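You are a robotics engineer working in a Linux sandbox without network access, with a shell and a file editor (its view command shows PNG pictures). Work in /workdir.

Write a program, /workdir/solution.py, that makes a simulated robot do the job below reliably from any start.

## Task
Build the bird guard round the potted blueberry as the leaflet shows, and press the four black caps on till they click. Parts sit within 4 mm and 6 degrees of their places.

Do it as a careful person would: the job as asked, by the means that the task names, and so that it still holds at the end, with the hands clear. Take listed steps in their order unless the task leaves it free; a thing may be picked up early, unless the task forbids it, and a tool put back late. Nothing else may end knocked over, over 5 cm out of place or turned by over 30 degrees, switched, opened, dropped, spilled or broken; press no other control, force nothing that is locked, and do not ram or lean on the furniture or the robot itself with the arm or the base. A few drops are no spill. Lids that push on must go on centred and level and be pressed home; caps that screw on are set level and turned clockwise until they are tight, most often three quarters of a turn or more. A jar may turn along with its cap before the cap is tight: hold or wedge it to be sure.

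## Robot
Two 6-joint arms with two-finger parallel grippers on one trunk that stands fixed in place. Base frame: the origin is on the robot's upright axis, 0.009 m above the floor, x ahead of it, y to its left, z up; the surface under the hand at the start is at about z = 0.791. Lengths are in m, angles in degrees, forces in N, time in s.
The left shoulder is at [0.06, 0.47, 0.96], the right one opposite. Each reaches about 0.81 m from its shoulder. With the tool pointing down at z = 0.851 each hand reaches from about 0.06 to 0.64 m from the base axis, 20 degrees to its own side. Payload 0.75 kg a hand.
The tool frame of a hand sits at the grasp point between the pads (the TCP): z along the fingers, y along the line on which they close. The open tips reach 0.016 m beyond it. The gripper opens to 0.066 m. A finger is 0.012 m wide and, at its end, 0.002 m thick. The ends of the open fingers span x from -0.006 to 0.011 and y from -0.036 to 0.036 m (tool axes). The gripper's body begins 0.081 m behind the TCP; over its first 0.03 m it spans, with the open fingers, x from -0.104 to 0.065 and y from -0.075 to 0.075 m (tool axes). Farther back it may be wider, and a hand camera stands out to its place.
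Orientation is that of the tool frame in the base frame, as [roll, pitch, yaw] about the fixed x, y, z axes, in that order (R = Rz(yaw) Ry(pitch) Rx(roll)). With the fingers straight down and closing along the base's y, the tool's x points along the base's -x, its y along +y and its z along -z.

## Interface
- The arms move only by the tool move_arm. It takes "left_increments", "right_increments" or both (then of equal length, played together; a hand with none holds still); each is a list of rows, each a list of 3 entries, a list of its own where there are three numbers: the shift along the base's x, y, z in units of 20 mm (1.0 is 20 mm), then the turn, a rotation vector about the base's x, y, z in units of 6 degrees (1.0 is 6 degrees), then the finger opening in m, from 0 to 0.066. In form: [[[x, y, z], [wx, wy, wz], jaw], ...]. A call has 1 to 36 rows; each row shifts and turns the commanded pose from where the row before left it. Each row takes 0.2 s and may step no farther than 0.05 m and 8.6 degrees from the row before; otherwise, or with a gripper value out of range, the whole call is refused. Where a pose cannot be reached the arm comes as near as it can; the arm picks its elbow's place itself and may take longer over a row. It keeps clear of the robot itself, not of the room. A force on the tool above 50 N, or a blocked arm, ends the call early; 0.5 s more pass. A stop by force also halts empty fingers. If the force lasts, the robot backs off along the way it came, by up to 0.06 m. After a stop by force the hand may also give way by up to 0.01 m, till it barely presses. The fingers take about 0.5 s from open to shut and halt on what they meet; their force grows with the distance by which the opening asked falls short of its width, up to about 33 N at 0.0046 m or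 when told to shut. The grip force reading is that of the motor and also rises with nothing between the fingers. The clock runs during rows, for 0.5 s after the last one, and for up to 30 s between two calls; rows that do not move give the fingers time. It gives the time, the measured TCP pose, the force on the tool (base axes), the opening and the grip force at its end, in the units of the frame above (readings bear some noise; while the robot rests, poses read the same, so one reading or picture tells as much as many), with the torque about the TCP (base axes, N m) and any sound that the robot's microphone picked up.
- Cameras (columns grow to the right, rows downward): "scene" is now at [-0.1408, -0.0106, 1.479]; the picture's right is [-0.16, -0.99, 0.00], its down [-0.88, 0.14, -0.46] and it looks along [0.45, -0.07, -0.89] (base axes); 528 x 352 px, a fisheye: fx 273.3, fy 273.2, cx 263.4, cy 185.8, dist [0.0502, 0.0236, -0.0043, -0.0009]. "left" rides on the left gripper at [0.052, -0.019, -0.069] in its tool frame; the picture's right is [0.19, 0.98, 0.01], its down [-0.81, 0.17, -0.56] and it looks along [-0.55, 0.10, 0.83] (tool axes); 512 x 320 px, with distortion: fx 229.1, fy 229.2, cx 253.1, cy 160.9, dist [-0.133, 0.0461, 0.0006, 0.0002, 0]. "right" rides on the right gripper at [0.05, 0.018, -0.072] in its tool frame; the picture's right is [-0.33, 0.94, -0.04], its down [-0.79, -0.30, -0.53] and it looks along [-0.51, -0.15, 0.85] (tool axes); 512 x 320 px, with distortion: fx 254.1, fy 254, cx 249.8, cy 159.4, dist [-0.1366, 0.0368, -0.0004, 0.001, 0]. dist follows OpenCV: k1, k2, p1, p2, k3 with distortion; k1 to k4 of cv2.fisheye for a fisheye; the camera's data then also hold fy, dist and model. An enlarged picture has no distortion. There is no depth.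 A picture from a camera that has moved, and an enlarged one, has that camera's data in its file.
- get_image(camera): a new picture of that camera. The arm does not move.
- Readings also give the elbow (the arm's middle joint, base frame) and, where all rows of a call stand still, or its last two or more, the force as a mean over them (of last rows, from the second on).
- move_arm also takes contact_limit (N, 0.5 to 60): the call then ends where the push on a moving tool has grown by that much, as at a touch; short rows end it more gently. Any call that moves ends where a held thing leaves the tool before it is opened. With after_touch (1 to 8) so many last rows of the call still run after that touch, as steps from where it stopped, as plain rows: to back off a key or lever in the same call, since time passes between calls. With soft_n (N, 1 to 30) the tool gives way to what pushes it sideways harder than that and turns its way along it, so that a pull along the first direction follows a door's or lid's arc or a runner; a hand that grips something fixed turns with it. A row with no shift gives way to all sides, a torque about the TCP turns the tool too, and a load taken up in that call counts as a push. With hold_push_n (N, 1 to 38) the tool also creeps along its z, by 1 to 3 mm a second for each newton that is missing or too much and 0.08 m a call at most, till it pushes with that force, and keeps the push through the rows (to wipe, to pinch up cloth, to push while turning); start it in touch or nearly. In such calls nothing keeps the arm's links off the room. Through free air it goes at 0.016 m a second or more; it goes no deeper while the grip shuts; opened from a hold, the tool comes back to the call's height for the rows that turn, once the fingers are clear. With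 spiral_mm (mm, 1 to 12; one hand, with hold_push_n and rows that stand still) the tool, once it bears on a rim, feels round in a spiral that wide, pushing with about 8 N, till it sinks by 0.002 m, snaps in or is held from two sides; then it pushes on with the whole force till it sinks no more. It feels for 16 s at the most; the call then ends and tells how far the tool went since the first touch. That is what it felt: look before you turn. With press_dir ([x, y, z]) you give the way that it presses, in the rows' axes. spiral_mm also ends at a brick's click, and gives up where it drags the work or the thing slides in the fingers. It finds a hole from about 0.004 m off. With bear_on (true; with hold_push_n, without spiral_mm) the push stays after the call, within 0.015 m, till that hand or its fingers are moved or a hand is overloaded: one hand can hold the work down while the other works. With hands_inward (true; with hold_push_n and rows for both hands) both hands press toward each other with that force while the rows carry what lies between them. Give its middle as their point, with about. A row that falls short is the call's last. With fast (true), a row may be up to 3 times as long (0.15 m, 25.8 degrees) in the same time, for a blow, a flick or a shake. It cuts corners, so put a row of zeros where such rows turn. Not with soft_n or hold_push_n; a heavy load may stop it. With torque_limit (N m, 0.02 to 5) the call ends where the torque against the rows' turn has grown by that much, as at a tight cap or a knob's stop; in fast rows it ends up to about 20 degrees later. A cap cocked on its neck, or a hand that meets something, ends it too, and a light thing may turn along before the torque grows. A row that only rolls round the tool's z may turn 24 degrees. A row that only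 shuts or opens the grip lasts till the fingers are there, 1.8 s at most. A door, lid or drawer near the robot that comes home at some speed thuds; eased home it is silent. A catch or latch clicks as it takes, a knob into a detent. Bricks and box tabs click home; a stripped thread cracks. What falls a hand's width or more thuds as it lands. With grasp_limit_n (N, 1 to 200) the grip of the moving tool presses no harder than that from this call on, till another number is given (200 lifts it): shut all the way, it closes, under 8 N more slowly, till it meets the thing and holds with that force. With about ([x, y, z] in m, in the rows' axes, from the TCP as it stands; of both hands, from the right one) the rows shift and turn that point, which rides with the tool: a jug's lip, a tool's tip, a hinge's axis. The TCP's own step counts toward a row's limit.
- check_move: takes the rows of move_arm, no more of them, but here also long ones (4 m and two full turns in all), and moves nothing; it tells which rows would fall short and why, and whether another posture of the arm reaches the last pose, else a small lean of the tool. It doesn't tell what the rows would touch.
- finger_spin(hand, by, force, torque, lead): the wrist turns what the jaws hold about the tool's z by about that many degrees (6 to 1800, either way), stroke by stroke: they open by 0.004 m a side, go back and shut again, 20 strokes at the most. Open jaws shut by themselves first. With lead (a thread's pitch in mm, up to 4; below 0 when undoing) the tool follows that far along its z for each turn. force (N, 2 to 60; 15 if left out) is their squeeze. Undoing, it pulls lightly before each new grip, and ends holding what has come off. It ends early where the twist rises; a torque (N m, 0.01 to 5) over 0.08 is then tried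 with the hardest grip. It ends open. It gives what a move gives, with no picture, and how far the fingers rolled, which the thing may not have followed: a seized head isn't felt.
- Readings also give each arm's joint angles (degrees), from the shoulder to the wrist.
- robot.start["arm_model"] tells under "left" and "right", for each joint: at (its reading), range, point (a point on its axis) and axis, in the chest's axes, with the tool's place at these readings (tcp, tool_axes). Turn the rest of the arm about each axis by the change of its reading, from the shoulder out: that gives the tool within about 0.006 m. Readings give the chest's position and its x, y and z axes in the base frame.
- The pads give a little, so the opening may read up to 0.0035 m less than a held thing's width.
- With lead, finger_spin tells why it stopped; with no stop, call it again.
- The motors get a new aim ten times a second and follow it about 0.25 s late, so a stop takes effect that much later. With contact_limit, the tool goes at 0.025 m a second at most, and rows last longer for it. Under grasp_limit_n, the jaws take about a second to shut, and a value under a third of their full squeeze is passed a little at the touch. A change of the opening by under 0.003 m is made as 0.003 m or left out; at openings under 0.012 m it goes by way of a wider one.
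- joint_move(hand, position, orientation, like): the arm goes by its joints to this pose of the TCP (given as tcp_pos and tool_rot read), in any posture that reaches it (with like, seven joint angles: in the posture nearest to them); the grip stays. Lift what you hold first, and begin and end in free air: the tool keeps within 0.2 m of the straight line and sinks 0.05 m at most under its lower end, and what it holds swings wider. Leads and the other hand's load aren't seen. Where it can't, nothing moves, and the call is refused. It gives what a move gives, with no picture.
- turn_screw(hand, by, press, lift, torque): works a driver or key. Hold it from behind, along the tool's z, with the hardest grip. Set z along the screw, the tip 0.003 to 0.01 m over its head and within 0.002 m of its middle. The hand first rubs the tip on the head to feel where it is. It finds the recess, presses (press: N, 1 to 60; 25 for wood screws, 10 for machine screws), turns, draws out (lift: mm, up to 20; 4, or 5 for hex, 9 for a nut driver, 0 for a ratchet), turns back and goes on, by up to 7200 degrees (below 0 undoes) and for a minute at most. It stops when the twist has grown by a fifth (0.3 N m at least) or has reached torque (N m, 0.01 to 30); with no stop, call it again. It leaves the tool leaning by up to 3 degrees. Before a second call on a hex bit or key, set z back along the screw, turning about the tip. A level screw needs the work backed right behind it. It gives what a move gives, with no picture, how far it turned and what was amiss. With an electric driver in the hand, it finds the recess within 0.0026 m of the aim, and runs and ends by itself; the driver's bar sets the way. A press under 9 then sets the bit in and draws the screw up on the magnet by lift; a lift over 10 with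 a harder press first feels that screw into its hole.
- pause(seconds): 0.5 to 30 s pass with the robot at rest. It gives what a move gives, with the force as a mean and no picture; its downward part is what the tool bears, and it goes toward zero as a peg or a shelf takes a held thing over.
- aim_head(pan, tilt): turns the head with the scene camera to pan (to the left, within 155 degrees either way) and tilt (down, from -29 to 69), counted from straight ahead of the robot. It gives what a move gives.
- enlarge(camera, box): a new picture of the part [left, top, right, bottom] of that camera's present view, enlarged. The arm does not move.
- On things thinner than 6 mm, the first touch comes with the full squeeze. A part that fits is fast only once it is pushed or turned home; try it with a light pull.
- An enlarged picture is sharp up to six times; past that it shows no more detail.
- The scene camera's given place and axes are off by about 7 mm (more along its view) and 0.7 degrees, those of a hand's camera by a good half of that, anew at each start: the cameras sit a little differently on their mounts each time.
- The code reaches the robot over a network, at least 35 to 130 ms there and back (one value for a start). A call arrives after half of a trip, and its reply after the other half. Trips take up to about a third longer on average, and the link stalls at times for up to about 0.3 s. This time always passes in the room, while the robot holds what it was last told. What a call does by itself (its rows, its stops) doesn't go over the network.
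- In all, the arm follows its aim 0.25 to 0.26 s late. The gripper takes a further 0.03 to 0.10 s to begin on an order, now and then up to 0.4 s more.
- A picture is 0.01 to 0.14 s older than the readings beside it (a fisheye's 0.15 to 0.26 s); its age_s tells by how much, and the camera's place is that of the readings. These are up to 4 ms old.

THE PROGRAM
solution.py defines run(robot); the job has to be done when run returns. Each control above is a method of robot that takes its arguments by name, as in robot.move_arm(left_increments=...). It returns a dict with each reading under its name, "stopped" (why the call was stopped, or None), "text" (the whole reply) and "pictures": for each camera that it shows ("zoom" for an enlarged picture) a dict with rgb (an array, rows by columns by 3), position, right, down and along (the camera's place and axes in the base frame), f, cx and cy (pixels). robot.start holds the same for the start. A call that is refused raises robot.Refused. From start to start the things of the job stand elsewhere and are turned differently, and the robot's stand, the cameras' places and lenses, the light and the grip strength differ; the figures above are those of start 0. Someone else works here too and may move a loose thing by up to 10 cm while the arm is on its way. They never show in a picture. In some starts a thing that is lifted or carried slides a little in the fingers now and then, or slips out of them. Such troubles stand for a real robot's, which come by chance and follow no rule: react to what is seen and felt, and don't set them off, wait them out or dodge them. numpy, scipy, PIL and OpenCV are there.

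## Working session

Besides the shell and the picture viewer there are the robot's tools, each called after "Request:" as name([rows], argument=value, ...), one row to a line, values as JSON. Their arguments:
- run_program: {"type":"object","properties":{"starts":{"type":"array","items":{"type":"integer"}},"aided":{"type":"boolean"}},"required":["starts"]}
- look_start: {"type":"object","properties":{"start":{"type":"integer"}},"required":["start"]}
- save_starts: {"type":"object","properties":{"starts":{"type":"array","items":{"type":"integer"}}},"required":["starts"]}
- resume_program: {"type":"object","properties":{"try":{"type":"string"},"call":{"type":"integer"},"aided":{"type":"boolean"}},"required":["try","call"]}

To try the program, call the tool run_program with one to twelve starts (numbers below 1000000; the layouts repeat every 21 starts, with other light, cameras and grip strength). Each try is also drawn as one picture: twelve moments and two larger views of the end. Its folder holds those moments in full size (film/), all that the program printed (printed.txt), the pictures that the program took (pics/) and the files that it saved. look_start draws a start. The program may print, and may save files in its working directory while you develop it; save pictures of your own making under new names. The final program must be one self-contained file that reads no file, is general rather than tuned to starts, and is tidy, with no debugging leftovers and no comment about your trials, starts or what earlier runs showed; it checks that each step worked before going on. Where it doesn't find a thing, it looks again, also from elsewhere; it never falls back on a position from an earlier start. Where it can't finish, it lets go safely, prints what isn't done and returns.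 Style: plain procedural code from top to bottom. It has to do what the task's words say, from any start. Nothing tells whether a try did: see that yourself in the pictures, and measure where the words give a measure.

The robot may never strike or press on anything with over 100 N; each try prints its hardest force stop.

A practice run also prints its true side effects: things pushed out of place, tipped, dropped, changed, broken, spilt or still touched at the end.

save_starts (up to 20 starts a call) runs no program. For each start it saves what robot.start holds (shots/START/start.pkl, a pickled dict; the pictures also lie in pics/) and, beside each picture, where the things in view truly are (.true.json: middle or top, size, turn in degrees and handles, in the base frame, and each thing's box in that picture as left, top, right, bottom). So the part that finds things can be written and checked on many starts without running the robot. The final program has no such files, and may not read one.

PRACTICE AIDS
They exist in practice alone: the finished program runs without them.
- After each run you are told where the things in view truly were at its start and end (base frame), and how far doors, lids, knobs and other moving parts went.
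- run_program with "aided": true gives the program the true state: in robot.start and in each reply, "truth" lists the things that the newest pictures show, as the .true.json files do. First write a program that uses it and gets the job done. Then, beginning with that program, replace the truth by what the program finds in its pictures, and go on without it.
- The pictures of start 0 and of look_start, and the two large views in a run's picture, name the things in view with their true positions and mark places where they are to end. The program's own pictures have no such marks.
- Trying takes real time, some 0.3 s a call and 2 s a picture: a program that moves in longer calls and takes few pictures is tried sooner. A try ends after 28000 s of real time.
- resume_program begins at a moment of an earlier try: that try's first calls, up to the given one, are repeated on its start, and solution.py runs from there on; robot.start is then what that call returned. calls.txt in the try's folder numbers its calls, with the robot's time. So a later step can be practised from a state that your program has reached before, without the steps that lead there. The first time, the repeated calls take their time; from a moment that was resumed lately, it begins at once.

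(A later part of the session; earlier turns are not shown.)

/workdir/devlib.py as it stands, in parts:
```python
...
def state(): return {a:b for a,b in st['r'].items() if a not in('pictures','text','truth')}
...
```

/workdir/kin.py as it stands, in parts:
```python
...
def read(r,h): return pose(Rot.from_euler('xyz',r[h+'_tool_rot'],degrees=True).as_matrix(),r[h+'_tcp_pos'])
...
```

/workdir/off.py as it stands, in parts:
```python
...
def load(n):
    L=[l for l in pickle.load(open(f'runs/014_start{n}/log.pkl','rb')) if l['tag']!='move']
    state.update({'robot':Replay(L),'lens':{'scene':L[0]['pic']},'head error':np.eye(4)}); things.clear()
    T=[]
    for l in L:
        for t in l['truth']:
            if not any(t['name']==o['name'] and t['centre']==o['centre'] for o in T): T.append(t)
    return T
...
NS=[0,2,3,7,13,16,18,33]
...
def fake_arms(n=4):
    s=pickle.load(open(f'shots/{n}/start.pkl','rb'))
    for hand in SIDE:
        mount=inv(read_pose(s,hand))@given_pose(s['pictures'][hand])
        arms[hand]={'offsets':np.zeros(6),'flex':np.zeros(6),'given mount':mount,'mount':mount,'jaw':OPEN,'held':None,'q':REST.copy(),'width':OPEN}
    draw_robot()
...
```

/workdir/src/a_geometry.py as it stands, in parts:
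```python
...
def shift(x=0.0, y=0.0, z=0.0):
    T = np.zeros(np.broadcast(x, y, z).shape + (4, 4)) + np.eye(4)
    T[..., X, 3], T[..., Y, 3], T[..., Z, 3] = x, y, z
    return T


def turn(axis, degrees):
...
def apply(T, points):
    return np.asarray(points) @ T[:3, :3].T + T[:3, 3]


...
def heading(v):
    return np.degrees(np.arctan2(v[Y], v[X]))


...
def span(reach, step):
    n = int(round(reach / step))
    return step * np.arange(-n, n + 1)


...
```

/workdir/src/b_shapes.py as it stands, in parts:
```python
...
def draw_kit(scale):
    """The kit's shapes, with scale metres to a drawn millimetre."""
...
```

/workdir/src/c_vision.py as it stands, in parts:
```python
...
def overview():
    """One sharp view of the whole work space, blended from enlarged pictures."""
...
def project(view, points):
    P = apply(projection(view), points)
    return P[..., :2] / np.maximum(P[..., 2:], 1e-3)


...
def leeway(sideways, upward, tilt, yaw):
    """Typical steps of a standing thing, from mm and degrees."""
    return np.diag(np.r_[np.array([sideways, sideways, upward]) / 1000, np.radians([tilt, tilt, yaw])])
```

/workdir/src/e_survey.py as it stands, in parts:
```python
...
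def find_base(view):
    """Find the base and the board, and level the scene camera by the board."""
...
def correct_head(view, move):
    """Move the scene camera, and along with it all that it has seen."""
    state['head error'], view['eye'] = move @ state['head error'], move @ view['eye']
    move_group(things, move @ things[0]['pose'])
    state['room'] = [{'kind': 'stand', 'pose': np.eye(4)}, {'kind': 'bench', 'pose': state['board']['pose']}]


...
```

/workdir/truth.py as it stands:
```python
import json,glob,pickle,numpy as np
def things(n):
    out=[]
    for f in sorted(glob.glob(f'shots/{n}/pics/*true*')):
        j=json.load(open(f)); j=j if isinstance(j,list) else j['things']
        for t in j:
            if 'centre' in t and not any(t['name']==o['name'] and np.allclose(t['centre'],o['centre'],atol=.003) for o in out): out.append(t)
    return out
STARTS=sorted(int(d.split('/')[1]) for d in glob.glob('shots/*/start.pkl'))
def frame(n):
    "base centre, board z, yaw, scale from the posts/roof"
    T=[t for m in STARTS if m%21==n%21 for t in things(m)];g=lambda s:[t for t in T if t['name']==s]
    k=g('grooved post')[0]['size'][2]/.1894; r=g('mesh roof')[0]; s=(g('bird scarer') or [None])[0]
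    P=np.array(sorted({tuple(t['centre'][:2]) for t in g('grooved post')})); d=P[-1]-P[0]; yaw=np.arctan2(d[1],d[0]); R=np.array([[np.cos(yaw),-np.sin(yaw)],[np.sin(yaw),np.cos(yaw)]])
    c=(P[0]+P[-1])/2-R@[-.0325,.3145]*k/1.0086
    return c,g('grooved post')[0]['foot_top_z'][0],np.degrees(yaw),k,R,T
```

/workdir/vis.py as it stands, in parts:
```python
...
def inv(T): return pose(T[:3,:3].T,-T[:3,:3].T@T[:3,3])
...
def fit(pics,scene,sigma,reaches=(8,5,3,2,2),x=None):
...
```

```bash
cd /workdir && cat src/d_motion.py src/h_main.py
```

```text
# ---------------------------------------------------------------- driving the arms

OPEN = 0.066
REST = np.array([0, -42, 103, 0, 92, 0.0])
SAG = np.array([0, 0.18, 0.12, 0.7, 0.4, 0])  # degrees that a joint hangs below its command per N m


def friction(hand, q):
    """By how many degrees each joint stops short of its command."""
    return np.array([0.08, 0.15 + 0.1 * abs(gravity_torques(hand, q)[1]), 0.3, 0.15, 0.15, 0.02])


def reading_error(hand, q):
    """True joint angles less their readings."""
    return arms[hand]['offsets'] + arms[hand]['flex'] * gravity_torques(hand, q)


def read_pose(reply, hand):
    T = shift(*reply[hand + '_tcp_pos'])
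    T[:3, :3] = Rotation.from_euler('xyz', reply[hand + '_tool_rot'], degrees=True).as_matrix()
    return T


def take_readings(reply):
    state['reply'] = reply
    for hand, arm in arms.items():
        arm['read'] = inverse(hand, read_pose(reply, hand))
        arm['q'] = arm['read'] + reading_error(hand, arm['read'])
        arm['width'] = reply[hand + '_gripper_width']
        if arm['held']:
            arm['held']['pose'] = tool_pose(hand) @ inv(arm['grip'])


def tool_pose(hand):
    return forward(hand, arms[hand]['q'])


def resting_command(hand):
    """The joint command that would hold the arm where it is, were there no friction."""
    q = arms[hand]['read']
    return q - SAG * gravity_torques(hand, q)


def send(hand, commands, **options):
    """Move through these joint commands, a row for each."""
    arm, rows = arms[hand], []
    last = forward(hand, arm['command'])
    for q in commands:
        step = between(last, forward(hand, q))
        last = forward(hand, q)
        n = int(max(np.linalg.norm(step[:3]) / 0.049, np.degrees(np.linalg.norm(step[3:])) / 8.5)) + 1
        rows += [[(step[:3] / n / 0.02).tolist(), (np.degrees(step[3:]) / n / 6).tolist(), float(arm['jaw'])]] * n
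    arm['command'] = commands[-1]
    for i in range(0, len(rows), 36):
        reply = state['robot'].move_arm(**{hand + '_increments': rows[i:i + 36]}, **options)
        take_readings(reply)
        state['clicks'] += 'click' in reply['text']
        if reply['stopped'] or 'out of reach' in reply['text']:
            arm['command'] = resting_command(hand)
            raise Setback(f"the {hand} arm was stopped ({reply['stopped'] or 'out of reach'})")


def drive(hand, path, free=True):
    """Follow true joint angles, allowing for sag and friction. In free air, learn from where the arm ends up."""
    arm, commands = arms[hand], []
    last = arm['q'] if free else arm['aim']
    lead = np.clip(arm['command'] - resting_command(hand), -friction(hand, last), friction(hand, last)) \
        if free else arm['lead']
    for q in path:
        moving = np.abs(q - last) > 0.06
        lead = np.where(moving, friction(hand, q) * np.sign(q - last), lead)
        last = np.where(moving, q, last)
        read = q - reading_error(hand, q)
        commands.append(read - SAG * gravity_torques(hand, read) + lead)
    arm['aim'], arm['lead'] = path[-1], lead
    send(hand, commands)
    if free:
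        arm['command'] = arm['command'] + 0.5 * np.clip(arm['q'] - path[-1], -1.5, 1.5)


def straight(hand, poses, step):
    """Joint angles along straight lines from the first tool pose through the others."""
    way = []
    for A, B in zip(poses, poses[1:]):
        d = between(A, B)
        n = int(max(np.linalg.norm(d[:3]), 0.15 * np.linalg.norm(d[3:])) / step) + 1
        way += [nudge(A, d * (i + 1) / n) for i in range(n)]
    path = inverse(hand, np.array(way))
    if path[:, 2].min() < 17 or path[:, 4].min() < 6 or np.abs(np.diff([arms[hand]['q'], *path], axis=0)).max() > 60:
        raise Setback(f'the {hand} arm cannot go straight there')
    return path


def glide(hand, *poses, step=0.008):
    drive(hand, straight(hand, [tool_pose(hand), *poses], step))


def feel(hand, *poses, step=0.003):
    """Glide on from the last aim while in touch with something."""
    drive(hand, straight(hand, [forward(hand, arms[hand]['aim']), *poses], step), free=False)


def settle(hand, pose, within, point=(0, 0, 0), height=0.002):
    """Correct the tool's pose till this point of it is within that distance sideways and that height."""
    for _ in range(5):
        miss = apply(tool_pose(hand), point) - apply(pose, point)
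        if np.linalg.norm(miss[:2]) < within and abs(miss[Z]) < height \
                and np.linalg.norm(between(tool_pose(hand), pose)[3:]) < 0.005 + 10 * within:
            return
        glide(hand, shift(z=miss[Z] * (abs(miss[Z]) < height)) @ pose)


def set_jaw(hand, opening, **options):
    arms[hand]['jaw'] = min(opening, OPEN)
    send(hand, [arms[hand]['command']], **options)


# ---------------------------------------------------------------- keeping clear

def gripper_things(hand, tool, opening):
    finger = shift(y=opening / 2)
    return [{'kind': kind, 'pose': pose, 'hand': hand} for kind, pose in
            (('finger', tool @ finger), ('finger', tool @ np.diag([1, -1, 1, 1]) @ finger), (hand, tool))]


def arm_things(hand, q=None, opening=None):
    _, fore, _, tool = links(hand, arms[hand]['q'] if q is None else q)
    return gripper_things(hand, tool, arms[hand]['width'] if opening is None else opening) \
        + [{'kind': 'forearm', 'pose': fore, 'hand': hand}]


def cloud(group):
    return np.vstack([body(t) for t in group])


def barrier(group):
    return (np.array([middle_of(t) for t in group], np.float32),
            np.array([shapes[t['kind']]['radius'] for t in group]), [walls([t]) for t in group])


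def surroundings(*left_out):
    return without(things, *left_out) + state['room']


def gap(points, obstacles, enough=0.03):
    """The least distance from the points to a barrier, or enough if it is more."""
    middles, radii, solids = obstacles
    points = np.float32(points)
    near = (points ** 2).sum(1)[:, None] - 2 * points @ middles.T + (middles ** 2).sum(1) < (radii + enough) ** 2
    for i in np.flatnonzero(near.any(0)):
        planes, first = solids[i]
        distances = points[near[:, i]] @ planes[:, :3].T + planes[:, 3]
        enough = min(enough, np.maximum.reduceat(distances, first, axis=1).min())
    return enough


def stride(hand, a, b):
    """Roughly how far the hand travels between two postures."""
    poses = forward(hand, np.linspace(a, b, 5))
    marks = poses[:, :3] @ np.array([[0, 0, 0, 1], [0.25, 0, 0, 1], [0, 0.25, 0, 1], [0, 0, -0.25, 1]]).T
    return np.linalg.norm(np.diff(marks, axis=0), axis=1).sum(0).max() + 1e-6


def route(hand, goal):
    """Postures that lead to the goal clear of everything, or None."""
    arm = arms[hand]
    held, start = arm['held'], arm['q']
    obstacles = barrier(surroundings(held) + arm_things(OTHER[hand]))

    def room(q):
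        moving = arm_things(hand, q, max(arm['width'], arm['jaw']))
        if held:
            moving.append({'kind': held['kind'], 'pose': moving[2]['pose'] @ inv(arm['grip'])})
            if held['kind'] == 'plant' and lean(moving[-1]['pose']) > max(18, lean(held['pose']) + 2):
                return -1
        return gap(cloud(moving), obstacles)

    ends = [(forward(hand, q)[:3, 3], room(q) - 0.002) for q in (start, goal)]

    def clear(a, b):
        for q in chance.permutation(np.linspace(a, b, int(stride(hand, a, b) / 0.015) + 2)):
            tcp = forward(hand, q)[:3, 3]
            if room(q) < min(0.02, *(free + 0.15 * np.linalg.norm(tcp - end) for end, free in ends)):
                return False
        return True

    def raised(q, other, boldness):
        q = q + chance.uniform(0, boldness, 6) * (other - q)
        up = chance.uniform(0, 10 + 45 * boldness)
        bend = up * chance.uniform(-0.2, 1.2)
        q = q + [0, -up, bend, 0, (up - bend) * np.cos(np.radians(q[3])), 0]
        return np.clip(q, [-100, -65, 30, -165, 14, -165], [120, 66, 150, 165, 115, 165])

    if ends[1][1] < -0.004:
        return None
    if clear(start, goal):
        return [start, goal]
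    for boldness in np.linspace(0.1, 1, 300):
        a, b = raised(start, goal, boldness), raised(goal, start, boldness)
        if clear(a, b) and clear(start, a) and clear(b, goal):
            return [start, a, b, goal]
    return None


def travel(hand, goal, opening=None):
    """Go to a posture by a clear way; the other arm makes room if need be."""
    arm, other = arms[hand], OTHER[hand]
    if opening is not None:
        arm['jaw'] = opening
    way = route(hand, goal)
    if way is None and goal is not REST and not arms[other]['held']:
        rest(other)
        way = route(hand, goal)
    if way is None:
        raise Setback(f'the {hand} arm finds no clear way')
    reached = np.cumsum([0] + [stride(hand, a, b) for a, b in zip(way, way[1:])])
    rows = int(reached[-1] / (0.026 if arm['held'] else 0.034)) + 3
    pace = np.minimum(np.minimum(np.arange(rows) + 1, np.arange(rows, 0, -1)), 3)
    progress = np.cumsum(pace) / pace.sum() * reached[-1]
    drive(hand, np.transpose([np.interp(progress, reached, joint) for joint in np.transpose(way)]))


def rest(hand):
    if np.abs(arms[hand]['q'] - REST).max() > 8:
        travel(hand, REST)


def viewpoints(hand, target, headings, tilts, distances, rolls=(0,)):
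    """Postures in which the hand's camera sees the target past the fingers."""
    mount = arms[hand]['mount']
    bearing, tilt, distance, roll = grid(headings, tilts, distances, rolls)
    sight = shift(*target) @ turn(Z, bearing) @ turn(Y, 180 - tilt) @ turn(Z, roll) @ shift(z=-distance)
    postures = inverse(hand, sight @ turn(Y, lean(mount) - 15) @ shift(*-mount[:3, 3]))
    return postures[strain(postures) < 0.5]


def look(points, cameras=('scene', 'left', 'right'), margin=0.015):
    """Enlarged views of the points from those cameras that see enough of them."""
    views = []
    for camera in cameras:
        eye = camera_pose(camera)[:3, 3]
        seen = points[~hidden(eye, points, arm_things('left') + arm_things('right'))]
        if len(seen) > 0.1 * len(points) and (camera == 'scene' or np.linalg.norm(seen.mean(0) - eye) < 0.5):
            views.append(snap(camera, seen, margin))
    return [view for view in views if view]


def blockers(*left_out):
    return without(things, *left_out) + arm_things('left') + arm_things('right')
# ---------------------------------------------------------------- the job

def wake(robot):
    """Take the first readings, raise both arms out of the view and turn the head to the bench."""
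    start = robot.start
    state.update({'robot': robot, 'lens': dict(start['pictures']), 'head error': np.eye(4), 'clicks': 0,
                  'board height': 0.81})
    for hand in SIDE:
        mount = inv(read_pose(start, hand)) @ given_pose(start['pictures'][hand])
        arms[hand] = {'offsets': np.zeros(6), 'flex': np.zeros(6), 'given mount': mount, 'mount': mount,
                      'jaw': OPEN, 'held': None}
    take_readings(start)
    draw_robot()
    draw_kit(0.00102)
    for hand, arm in arms.items():
        arm['command'] = resting_command(hand)
        drawn_in = np.r_[arm['q'][0], REST[1:5], arm['q'][5]]
        drive(hand, np.vstack([np.linspace(a, b, int(stride(hand, a, b) / 0.03) + 2)[1:]
                               for a, b in ((arm['q'], drawn_in), (drawn_in, REST))]))
    take_readings(robot.aim_head(pan=0, tilt=45))
    take_readings(robot.pause(seconds=0.5))
    state['lens']['scene'] = robot.get_image(camera='scene')['pictures']['scene']
```

```bash
cd /workdir && cat src/e_survey.py off.py t10.py
```

```text
# ---------------------------------------------------------------- finding the parts

COLOUR = {'base': 'green', 'panel': 'green', 'roof': 'green', 'saucer': 'red', 'scarer': 'red',
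          'plant': 'black', 'cap': 'black', 'post': 'grey'}
COUNT = {'post': 4, 'panel': 4, 'cap': 4}
SURE = {'base': 0.5, 'saucer': 0.55, 'plant': 0.5, 'post': 0.45, 'panel': 0.45, 'roof': 0.45, 'cap': 0.5, 'scarer': 0.4}
FOLD = {'base': 90, 'post': 90, 'roof': 90, 'panel': 180}  # the turn after which a part looks the same


def colour_mask(view, colour):
    """From 0 to 1, how well each pixel has that colour, with the bench taken as white."""
    image = cv2.blur(view['image'], (3, 3))
    r, g, b = cv2.split(np.log(image / state['white']))
    light, hue = (r + g + b) / 3, np.maximum(abs(r - g), abs(b - g))
    fits = {'green': lambda: (g - r - 0.04) / 0.1,
            'red': lambda: (r - g - 0.16) / 0.1,
            'grey': lambda: np.minimum((0.14 - hue) / 0.06, (-0.4 - light) / 0.3),
            'black': lambda: np.minimum((0.2 - hue) / 0.08, (-0.8 - light) / 0.3)}
    return np.clip(fits[colour](), 0, 1)


def coloured_field(view, kind, known):
    """The edge field near pixels of that kind's colour, less what the known things account for."""
    mask = colour_mask(view, COLOUR[kind])
    for thing in known:
        for corners in shapes[thing['kind']]['corners']:
            hull = cv2.convexHull(np.int32(project(view, apply(thing['pose'], corners)).round()))
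            cv2.fillConvexPoly(mask, hull, 0)
            cv2.polylines(mask, [hull], True, 0, 3)
    mask = cv2.dilate(cv2.erode(mask, np.ones((3, 3))), np.ones((11, 11)))
    return edge_field(view, 3) * mask[..., None]


def sweep(view, field, kind, stances, spots, count):
    """The likeliest poses of a thing that stands in one of the stances, moved to one of the spots."""
    found, scores = [], []
    for stance in stances:
        typical = shift(*spots[:, :3, 3].mean(0)) @ stance
        edges = chance.permutation(outline(view, kind, typical))
        poses = spots @ stance
        for samples, keep in ((28, len(spots) // 15 + 20), (250, 20)):
            score = agreement(view, field, edges[:samples], typical, poses) / len(edges[:samples])
            best = np.argsort(-score)[:keep]
            poses, score = poses[best], score[best]
        found.append(poses)
        scores.append(score)
    poses = np.concatenate(found)[np.argsort(-np.concatenate(scores))]
    distinct = []
    while len(poses) and len(distinct) < count:
        distinct.append(poses[0])
        poses = poses[(np.linalg.norm(poses[:, :3, 3] - poses[0, :3, 3], axis=1) > 0.007)
                      | (np.abs(poses[:, :3, :3] - poses[0, :3, :3]).max((1, 2)) > 0.35)]
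    return distinct


def mm(length):
    """A length of the kit, from its drawing."""
    return np.multiply(length, state['scale'])


def guard():
    """The base and what has been built on it."""
    return [t for t in things if t.get('fitted')]


def loose(kind):
    return [t for t in things if t['kind'] == kind and not t.get('fitted')]


def floor_height(points):
    """The height of the board or bench under each point."""
    board = state['board']['pose']
    on_board = (np.abs(apply(inv(board), points)[..., :2]) < mm([150, 333])).all(-1)
    return board[Z, 3] - mm(BOARD_THICK) * ~on_board


def bench_spots(step):
    """Places all over the board and the bench round it."""
    x, y = grid(np.arange(-0.21, 0.28, step), np.arange(-0.45, 0.5, step))
    points = apply(state['board']['pose'], np.c_[x, y, 0 * x])
    return shift(points[:, X], points[:, Y], floor_height(points))


def stances(kind):
    """The ways in which a part can stand or lie on a level top."""
    if kind == 'cap':
        lying = turn(Z, np.arange(0, 360, 15)) @ shift(z=mm(11.7)) @ turn(Y, 84) @ shift(z=-mm(16))
        return np.concatenate([lying, [np.eye(4)]])
    return turn(Z, np.arange(0, FOLD.get(kind, 1), 15 if kind == 'post' else 4))


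def find_base(view):
    """Find the base and the board, and level the scene camera by the board."""
    state['white'] = np.float32(np.percentile(view['image'][300:800:4, ::4], 80, axis=(0, 1)))
    spots = shift(*grid(0.5 + span(0.2, 0.005), span(0.3, 0.005), [state['board height']]))
    guesses = sweep(view, coloured_field(view, 'base', []), 'base', turn(Z, span(44, 4)), spots, 3)
    pose, score = best_match([view], 'base', guesses, leeway(8, 8, 0.3, 2), [])
    base = {'kind': 'base', 'pose': pose, 'fitted': True}
    spots = shift(*pose[:3, 3]) @ shift(*grid(span(0.13, 0.004), span(0.13, 0.004)))
    guesses = sweep(view, edge_field(view, 3), 'board', turn(Z, span(16, 1)), spots, 4)
    pose, board_score = best_match([view], 'board', guesses, leeway(3, 2, 0.4, 0.5), [base])
    if score < 0.55 or board_score < 0.3:
        raise Setback('the base was not found on its board')
    state['board'] = {'kind': 'board', 'pose': pose}
    things[:] = [base, state['board']]
    correct_head(view, upright(pose) @ inv(pose))
    base['pose'] = upright(base['pose'])
    fit([view], [([base], leeway(3, 3, 0, 1))], [])


def correct_head(view, move):
    """Move the scene camera, and along with it all that it has seen."""
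    state['head error'], view['eye'] = move @ state['head error'], move @ view['eye']
    move_group(things, move @ things[0]['pose'])
    state['room'] = [{'kind': 'stand', 'pose': np.eye(4)}, {'kind': 'bench', 'pose': state['board']['pose']}]


def find_parts(view, kind):
    """Find the loose parts of a kind afresh: first in the board's holders, then anywhere on the bench."""
    things[:] = without(things, *[t for t in loose(kind) if all(t is not arm['held'] for arm in arms.values())])
    wanted = COUNT.get(kind, 1) - sum(t['kind'] == kind for t in things)
    for x, y in HOLDERS.get(kind, []):
        guess = state['board']['pose'] @ shift(mm(x), mm(y))
        freedom = np.diag([0.001, 0.006, 0.0005, 0, 0.02, 0.01]) if kind == 'panel' else leeway(1, 0.5, 0.3, 2)
        pose, score = best_match([view], kind, [guess], freedom, blockers())
        if wanted and score > SURE[kind] and np.linalg.norm(pose[:3, 3] - guess[:3, 3]) < 0.02:
            things.append({'kind': kind, 'pose': pose})
            wanted -= 1
    for _ in range(wanted):
        field = coloured_field(view, kind, without(things, state['board']))
        guesses = sweep(view, field, kind, stances(kind), bench_spots(0.004), 5)
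        pose, score = best_match([view], kind, guesses, standing_leeway(kind), blockers())
        if score < SURE[kind]:
            break
        things.append({'kind': kind, 'pose': pose})


def standing_leeway(kind):
    return leeway(2.5, 0.5, *{'cap': (4, 8), 'post': (0.3, 6), 'panel': (1.5, 2)}.get(kind, (0.3, 2)))


# ---------------------------------------------------------------- calibration

def sight_base(hand):
    """The base's pose in the frame of the hand's camera, or None."""
    base = things[0]
    view = snap(hand, body(base), 0.035)
    if view is None:
        return None
    eye = view['eye']
    ray = turn(X, 15)
    about_ray = eye @ ray @ turn(Z, span(9, 3)) @ inv(eye @ ray)
    a, b, c = grid(span(8, 0.4), span(8, 0.4), span(0.016, 0.016))
    guesses = sweep(view, edge_field(view, 3), 'base', about_ray @ base['pose'],
                    eye @ turn(X, a) @ turn(Y, b) @ shift(z=c) @ inv(eye), 2)
    view['camera'] = 'scene'  # holds the camera still in the fit
    seen = {'kind': 'base', 'pose': best_match([view], 'base', guesses, leeway(4, 4, 1.5, 1.5), arm_things(hand))[0]}
    fit([view], [([seen], leeway(20, 20, 5, 5))], arm_things(hand))
    return inv(eye) @ seen['pose'] if rate([view], 'base', seen['pose'][None], 1, arm_things(hand))[0] > 0.45 else None


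def tour(hand, count):
    """Sight the base from postures that differ as much as they can."""
    target = middle_of(things[0])
    bearing = heading(target - shoulder(hand))
    choice = viewpoints(hand, target, bearing + span(75, 25), (15, 28, 40, 52), (0.3, 0.36, 0.42), span(120, 40))
    obstacles = barrier(surroundings() + arm_things(OTHER[hand]))
    choice = np.array([q for q in choice if gap(cloud(arm_things(hand, q, OPEN)), obstacles) > 0.02])
    scaled = choice * [2, 3, 2, 1, 1.5, 0.6]
    chosen = [chance.integers(len(choice))]
    while len(chosen) < count:
        chosen.append(np.linalg.norm(scaled[:, None] - scaled[chosen], axis=2).min(1).argmax())
    sightings = []
    while chosen:
        nearest = min(chosen, key=lambda i: stride(hand, arms[hand]['q'], choice[i]))
        chosen.remove(nearest)
        travel(hand, choice[nearest], OPEN)
        seen = sight_base(hand)
        if seen is not None:
            sightings.append((hand, arms[hand]['read'], seen))
    rest(hand)
    return sightings


def solve_calibration(sightings):
    """Set the joint offsets, flex and camera mounts that explain the sightings; give the base's pose and scale."""
    per_arm = np.r_[1, 1, 1, 3, 3, 4, 0, 0.08, 0.1, 0.5, 0.5, 0, [0.003] * 3, [0.005] * 3]
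    spread = np.r_[per_arm, per_arm, 0.03, 0.03, 0.03, 0.03, 0.04]

    def adopt(x):
        x = x * spread
        for arm, own in zip(arms.values(), (x[:18], x[18:36])):
            arm['offsets'], arm['flex'], arm['mount'] = own[:6], own[6:12], nudge(arm['given mount'], own[12:])
        return nudge(things[0]['pose'], [*x[36:39], 0, 0, x[39]]), 1 + x[40]

    def misses(x):
        base, growth = adopt(x)
        rows = []
        for hand, q, seen in sightings:
            eye = forward(hand, q + reading_error(hand, q)) @ arms[hand]['mount']
            rows.append(between(base, eye @ shift(*(growth - 1) * seen[:3, 3]) @ seen) / np.repeat([0.0005, 0.003], 3))
        return np.r_[np.ravel(rows), x]

    solution = least_squares(misses, least_squares(misses, np.zeros(len(spread))).x, loss='soft_l1', f_scale=2)
    if np.median(np.abs(solution.fun)) > 2:
        raise Setback('the views of the base do not agree')
    return adopt(solution.x)


def calibrate():
    """Gauge both arms, all cameras and the kit's size on the base."""
    find_base(overview())
    shapes['kit'] = shape(0.001, [block((-230, 300), (-450, 450), (0, 210))], step=300)
    state['room'].append({'kind': 'kit', 'pose': state['board']['pose']})
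    sightings = []
    for hand in SIDE:
        own = tour(hand, 9)
        if len(own) < 7:
            own += tour(hand, 7)
        if len(own) < 6:
            raise Setback(f'the {hand} camera does not make out the base')
        sightings += own
    pose, growth = solve_calibration(sightings)
    take_readings(state['reply'])
    draw_kit(state['scale'] * growth)
    state['board height'] = pose[Z, 3]
    view = overview()
    find_base(view)
    correct_head(view, pose @ inv(things[0]['pose']))
    state['board']['pose'][Z, 3] = pose[Z, 3]
    fit([view], [([state['board']], leeway(2, 0, 0, 0.3))], things)
    return view
"offline harness"
import glob,pickle,time,sys
for f in sorted(glob.glob('/workdir/src/[a-z]_*.py')): exec(compile(open(f).read(),f,'exec'))
np.set_printoptions(precision=2,suppress=True,linewidth=170)
class Replay:
    def __init__(s,L): s.L=L;s.i=0
    def enlarge(s,camera,box):
        u=(box[0]+box[2])/2;v=(box[1]+box[3])/2
        return {'pictures':{'zoom':s.L[1+int(round((u-160)/102))+3*(v>180)]['pic']}}
def load(n):
    L=[l for l in pickle.load(open(f'runs/014_start{n}/log.pkl','rb')) if l['tag']!='move']
    state.update({'robot':Replay(L),'lens':{'scene':L[0]['pic']},'head error':np.eye(4)}); things.clear()
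    T=[]
    for l in L:
        for t in l['truth']:
            if not any(t['name']==o['name'] and t['centre']==o['centre'] for o in T): T.append(t)
    return T
def tile(ims,cols):
    W=max(i.shape[1] for i in ims);rows=[]
    for r in range(0,len(ims),cols):
        row=np.zeros((max(i.shape[0] for i in ims[r:r+cols]),W*cols,3),np.uint8)
        for k,i in enumerate(ims[r:r+cols]): row[:i.shape[0],k*W:k*W+i.shape[1]]=i
        rows.append(row)
    return np.vstack(rows)
def bgr(v): return np.clip(v['image'][...,::-1]-20,0,255).astype(np.uint8)
NS=[0,2,3,7,13,16,18,33]
def overlay(v,ths,blockers=(),sc=1,im=None,gain=1.3):
    if im is None: im=cv2.resize((255*(bgr(v)/255.)**(1/gain)).astype(np.uint8),None,fx=sc,fy=sc,interpolation=cv2.INTER_CUBIC)
    for t in ths:
        if not len(shapes[t['kind']]['edges']): continue
        p,n,i=draw_edges(v,t['pose'],outline(v,t['kind'],t['pose'],[b for b in blockers if b is not t]));p,n=p[i],n[i]
        if not len(p): continue
        o,w=nearest_edges(v,p,n,2)
        for a,oo,ww in zip(p,o,w): cv2.circle(im,tuple(np.round(((a+.5)*sc-.5)*8).astype(int).tolist()),7,(0,255,255) if ww>0 and abs(oo)<1 else (0,0,255),-1,cv2.LINE_AA,3)
    return im
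NAME={'base':'guard base','post':'grooved post','panel':'mesh panel','roof':'mesh roof','saucer':'little saucer','plant':'potted blueberry','scarer':'bird scarer','cap':'post cap'}
def fake_arms(n=4):
    s=pickle.load(open(f'shots/{n}/start.pkl','rb'))
    for hand in SIDE:
        mount=inv(read_pose(s,hand))@given_pose(s['pictures'][hand])
        arms[hand]={'offsets':np.zeros(6),'flex':np.zeros(6),'given mount':mount,'mount':mount,'jaw':OPEN,'held':None,'q':REST.copy(),'width':OPEN}
    draw_robot()
exec(open('truth.py').read().replace('def things','def tthings').replace(' things(m)',' tthings(m)'))
exec(open('off.py').read())
ims=[];fake_arms();bm=best_match
def best_match(*a,**k):
    r=bm(*a,**k);SC.append(r[1]);return r
for n in map(int,sys.argv[1:]):
    T=load(n);v=overview();SC=[]
    c,z,yaw,k,R,_=frame(n);t0=time.time();draw_kit(k/1000);state['board height']=z
    find_base(v);B=things[0]['pose'];correct_head(v,shift(*c,z)@turn(Z,heading(B[:3,0]))@inv(B));s='%d base %s %s %.1fs'%(n,np.array(SC),between(things[0]['pose'],things[1]['pose'])*1000,time.time()-t0)
    state['board']['pose'][Z,3]=z;fit([v],[([state['board']],leeway(2,0,0,.3))],things)
    for kind in('saucer','plant','roof','scarer','post','panel','cap'):
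        t0=time.time();SC=[];find_parts(v,kind);s+='\n   '+kind+str(np.array(SC))
        for t in loose(kind):
            e=min((middle_of(t)-u['centre'] for u in T if u['name']==NAME[kind]),key=np.linalg.norm);s+='(%d,%d,%d)'%tuple((1000*e).round())
        if time.time()-t0>1.5:s+=' %.1fs'%(time.time()-t0)
    print(s.replace('\n  ','',4));ims.append(overlay(v,things,things)[230:900,150:1540])
cv2.imwrite('v/a.png',tile(ims[:2],1))
```

```bash
cd /workdir && cat truth.py && cat > t11.py <<'EOF'
exec(open('off.py').read())
fake_arms()
rows=[]
for n in NS:
    T=load(n);v=overview()
    c,z,yaw,k,R,_=frame(n);draw_kit(k/1000);state['board height']=z
    find_base(v);B=things[0]['pose'];correct_head(v,shift(*c,z)@turn(Z,heading(B[:3,0]))@inv(B))
    state['board']['pose'][Z,3]=z;fit([v],[([state['board']],leeway(2,0,0,.3))],things)
    P=state['board']['pose']
    b=[u for u in T if u['name']=='guard board'][0]
    out=[]
    # profile across each side
    ims=[]
    for (a,bb,nn) in (((-150,-100),(-150,100),(-1,0)),((150,-100),(150,100),(1,0)),((-140,333),(140,333),(0,1)),((-140,-333),(140,-333),(0,-1))):
        s=np.linspace(0,1,100)[:,None,None];o=span(14,.25)[None,:,None]
        pts=np.array(a)*(1-s)+np.array(bb)*s+o*np.array(nn);pts=np.dstack([pts,0*pts[...,:1]])
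        px=project(v,apply(P,mm(pts)))
        im=cv2.remap(v['image'],np.float32(px),None,cv2.INTER_LINEAR);ims.append(im)
        pr=np.median(np.abs(np.gradient(np.log(im),axis=1)).mean(2),0)
        pk=[i for i in range(1,len(pr)-1) if pr[i]>pr[i-1] and pr[i]>=pr[i+1] and pr[i]>.003]
        out.append(' '.join('%.1f(%d)'%(o.ravel()[i],pr[i]*1000) for i in pk))
    rows.append(np.hstack(ims))
    print(n,'k %.3f'%k,np.array(b['size'])/k*1000,' | '.join(out))
cv2.imwrite('v/a.png',cv2.resize(np.clip(np.vstack(rows)[...,::-1]-20,0,255).astype(np.uint8),None,fx=1.5,fy=.7))
EOF
python3 t11.py
```

```text
import json,glob,pickle,numpy as np
def things(n):
    out=[]
    for f in sorted(glob.glob(f'shots/{n}/pics/*true*')):
        j=json.load(open(f)); j=j if isinstance(j,list) else j['things']
        for t in j:
            if 'centre' in t and not any(t['name']==o['name'] and np.allclose(t['centre'],o['centre'],atol=.003) for o in out): out.append(t)
    return out
STARTS=sorted(int(d.split('/')[1]) for d in glob.glob('shots/*/start.pkl'))
def frame(n):
    "base centre, board z, yaw, scale from the posts/roof"
    T=[t for m in STARTS if m%21==n%21 for t in things(m)];g=lambda s:[t for t in T if t['name']==s]
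    k=g('grooved post')[0]['size'][2]/.1894; r=g('mesh roof')[0]; s=(g('bird scarer') or [None])[0]
    P=np.array(sorted({tuple(t['centre'][:2]) for t in g('grooved post')})); d=P[-1]-P[0]; yaw=np.arctan2(d[1],d[0]); R=np.array([[np.cos(yaw),-np.sin(yaw)],[np.sin(yaw),np.cos(yaw)]])
    c=(P[0]+P[-1])/2-R@[-.0325,.3145]*k/1.0086
    return c,g('grooved post')[0]['foot_top_z'][0],np.degrees(yaw),k,R,TTraceback (most recent call last):
  File "/workdir/t11.py", line 10, in <module>
    b=[u for u in T if u['name']=='guard board'][0]
      ~~~~~~~~~~~~~~~~~~~~~~~~~~~~~~~~~~~~~~~~~~^^^
IndexError: list index out of range
```

```bash
cd /workdir && sed -i "s/    b=\[u for u in T.*//; s/np.array(b\['size'\])\/k\*1000,//" t11.py && python3 t11.py; python3 - <<'EOF'
exec(open('/workdir/truth.py').read())
for n in STARTS[:14]:
    k=frame(n)[3]
    print(n,[(np.round(np.array(t['size'])/k*1000),t['centre'],t.get('yaw')) for t in things(n) if t['name']=='guard board'])
EOF
```

```text
0 k 1.008 -11.2(3) 4.0(75) 7.8(7) 12.0(80) | 7.2(67) | -13.8(6) -12.0(7) -11.2(7) -10.5(9) -9.5(12) -8.2(10) -7.2(13) -6.5(15) -5.2(12) -4.2(11) -3.8(10) -2.5(10) -0.5(11) 0.0(12) 1.0(11) 2.5(9) 4.0(13) 4.8(15) 6.0(14) 6.8(14) 7.8(10) 9.5(9) 10.0(9) 10.8(13) 12.0(13) 13.2(11) | -6.5(14) -4.2(44) -0.5(3) 0.0(3)
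2 k 1.024 -13.2(3) -12.8(3) 0.5(4) 2.5(57) 4.8(4) 6.8(26) 9.2(39) 12.2(14) | 3.2(3) 4.2(19) 5.2(69) | -13.5(9) -13.0(10) -12.2(10) -11.5(10) -10.5(12) -9.8(12) -8.8(11) -8.2(11) -7.2(8) -6.8(7) -6.2(8) -5.2(8) -4.2(6) -3.2(7) -2.5(8) -1.5(7) 0.2(7) 1.0(9) 2.2(9) 3.0(11) 4.0(11) 5.5(9) 6.5(9) 7.2(10) 8.2(11) 9.0(11) 10.0(9) 10.5(9) 11.5(9) 12.5(12) 13.5(11) | -6.0(44) -3.0(4) -2.5(4) 3.2(3)
3 k 1.035 3.8(103) 8.5(30) 11.2(137) | 9.2(59) 13.5(88) | -13.5(4) -12.8(4) -12.2(5) -11.8(8) -11.0(11) -10.0(11) -9.5(9) -9.0(9) -7.8(11) -6.8(11) -6.0(8) -5.2(9) -4.5(8) -3.0(7) -2.2(6) -1.8(6) 0.0(13) 1.0(12) 1.8(12) 2.8(8) 3.2(7) 4.0(9) 4.5(10) 5.5(9) 6.2(10) 6.8(10) 8.5(6) 9.2(8) 9.8(8) 10.2(9) 11.0(12) 12.0(12) 12.5(11) 13.0(10) 13.8(12) | -4.0(29)
7 k 1.035 0.2(65) 2.8(5) 6.8(58) | 7.5(70) | -12.8(4) -12.0(4) -10.8(4) -10.0(5) -9.5(6) -8.2(7) -7.5(6) -6.5(7) -6.0(7) -5.5(7) -5.0(7) -4.5(8) -4.0(8) -2.8(9) -1.2(12) 0.5(11) 1.0(10) 2.8(10) 3.5(8) 4.5(12) 6.5(19) 7.8(15) 9.5(8) 10.0(8) 11.0(6) 12.2(7) 13.2(6) | -1.0(37) 4.0(7) 8.2(3) 9.0(3) 9.8(3) 11.0(3)
13 k 0.987 0.2(54) 3.5(7) 7.8(45) | 9.0(65) | -13.5(6) -12.0(7) -10.8(11) -9.8(11) -9.0(13) -7.5(12) -7.0(11) -6.2(10) -5.5(10) -4.5(9) -3.5(8) -2.2(8) -1.8(8) -0.2(14) 0.5(12) 2.0(10) 3.2(9) 4.8(11) 5.2(11) 6.0(14) 7.5(11) 8.2(6) 10.2(5) 11.0(6) 11.5(6) 12.0(6) 12.5(6) 13.0(8) 13.5(7) | -3.5(38) -2.8(37) 0.5(5)
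16 k 0.987 -12.2(3) 3.0(64) 8.2(13) 11.5(62) | 8.0(47) | -13.0(5) -10.2(6) -9.8(7) -8.5(7) -8.0(7) -7.5(8) -6.8(9) -5.8(10) -5.2(11) -4.8(11) -4.0(13) -3.5(13) -3.0(13) -2.2(12) -1.0(10) 0.0(11) 1.0(13) 2.8(13) 3.5(15) 4.2(17) 5.5(21) 6.5(21) 8.2(16) 9.5(17) 10.2(15) 11.0(12) 12.0(16) 13.8(12) | -1.8(40) 2.2(4) 2.8(4)
18 k 1.008 3.0(48) 7.5(20) 11.2(40) | 6.8(68) 11.2(3) 12.5(3) | -12.8(9) -12.0(10) -11.5(10) -10.8(13) -9.2(15) -8.5(13) -7.8(14) -7.2(14) -6.8(12) -5.5(12) -5.0(12) -4.2(12) -3.0(10) -1.5(13) -0.8(14) 0.5(12) 1.0(11) 1.5(11) 2.0(10) 2.5(10) 3.2(14) 4.5(14) 5.5(13) 6.2(14) 7.2(11) 8.8(11) 9.8(9) 10.8(6) 11.5(8) 12.0(9) 12.8(8) 13.5(8) | -6.0(6) -3.8(47) -0.8(5) -0.2(5) 0.2(5) 2.5(4) 4.5(3) 5.2(3)
33 k 1.061 0.2(65) 3.5(9) 8.5(59) | 9.5(30) 13.0(39) | -12.2(7) -11.2(6) -10.0(8) -8.2(9) -7.5(10) -6.8(11) -6.2(12) -5.5(13) -5.0(14) -4.5(14) -3.0(11) -2.2(10) -1.5(9) -1.0(10) 0.5(12) 1.5(12) 3.0(10) 4.2(9) 5.0(9) 6.5(13) 7.2(13) 8.5(13) 9.5(8) 11.0(6) 12.0(5) 12.5(6) 13.5(5) | -4.2(13) -2.5(30) 1.2(5)
0 []
1 [(array([667., 301.,  33.]), [0.466, 0.001, 0.814], -85.0)]
2 []
3 []
4 [(array([666., 300.,  33.]), [0.489, 0.025, 0.819], -90.0)]
5 []
6 []
7 []
9 []
12 []
13 []
14 []
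15 []
16 []
```

```bash
cd /workdir && python3 t10.py 7 && python3 - <<'EOF'
import cv2
a=cv2.imread('/workdir/v/a.png');print(a.shape)
EOF
```

```text
7 base [0.85 0.6 ] [-37.16   0.45  -2.07   0.    -0.     1.35] 0.9s saucer[0.89](2,-1,0) plant[0.8](0,-1,1) roof[0.67](2,-2,0) scarer[0.51](3,-2,0)
   post[0.76 0.66 0.66 0.6 ](3,-1,0)(3,-1,0)(2,-2,-1)(2,-2,-1)
   panel[0.79 0.63 0.66 0.83](4,0,0)(3,-1,-1)(3,-2,-1)(4,-2,-1)
   cap[0.82 0.71 0.53 0.47](4,0,0)(1,0,-1)(-187,-314,15) 2.5s
(670, 1390, 3)
```

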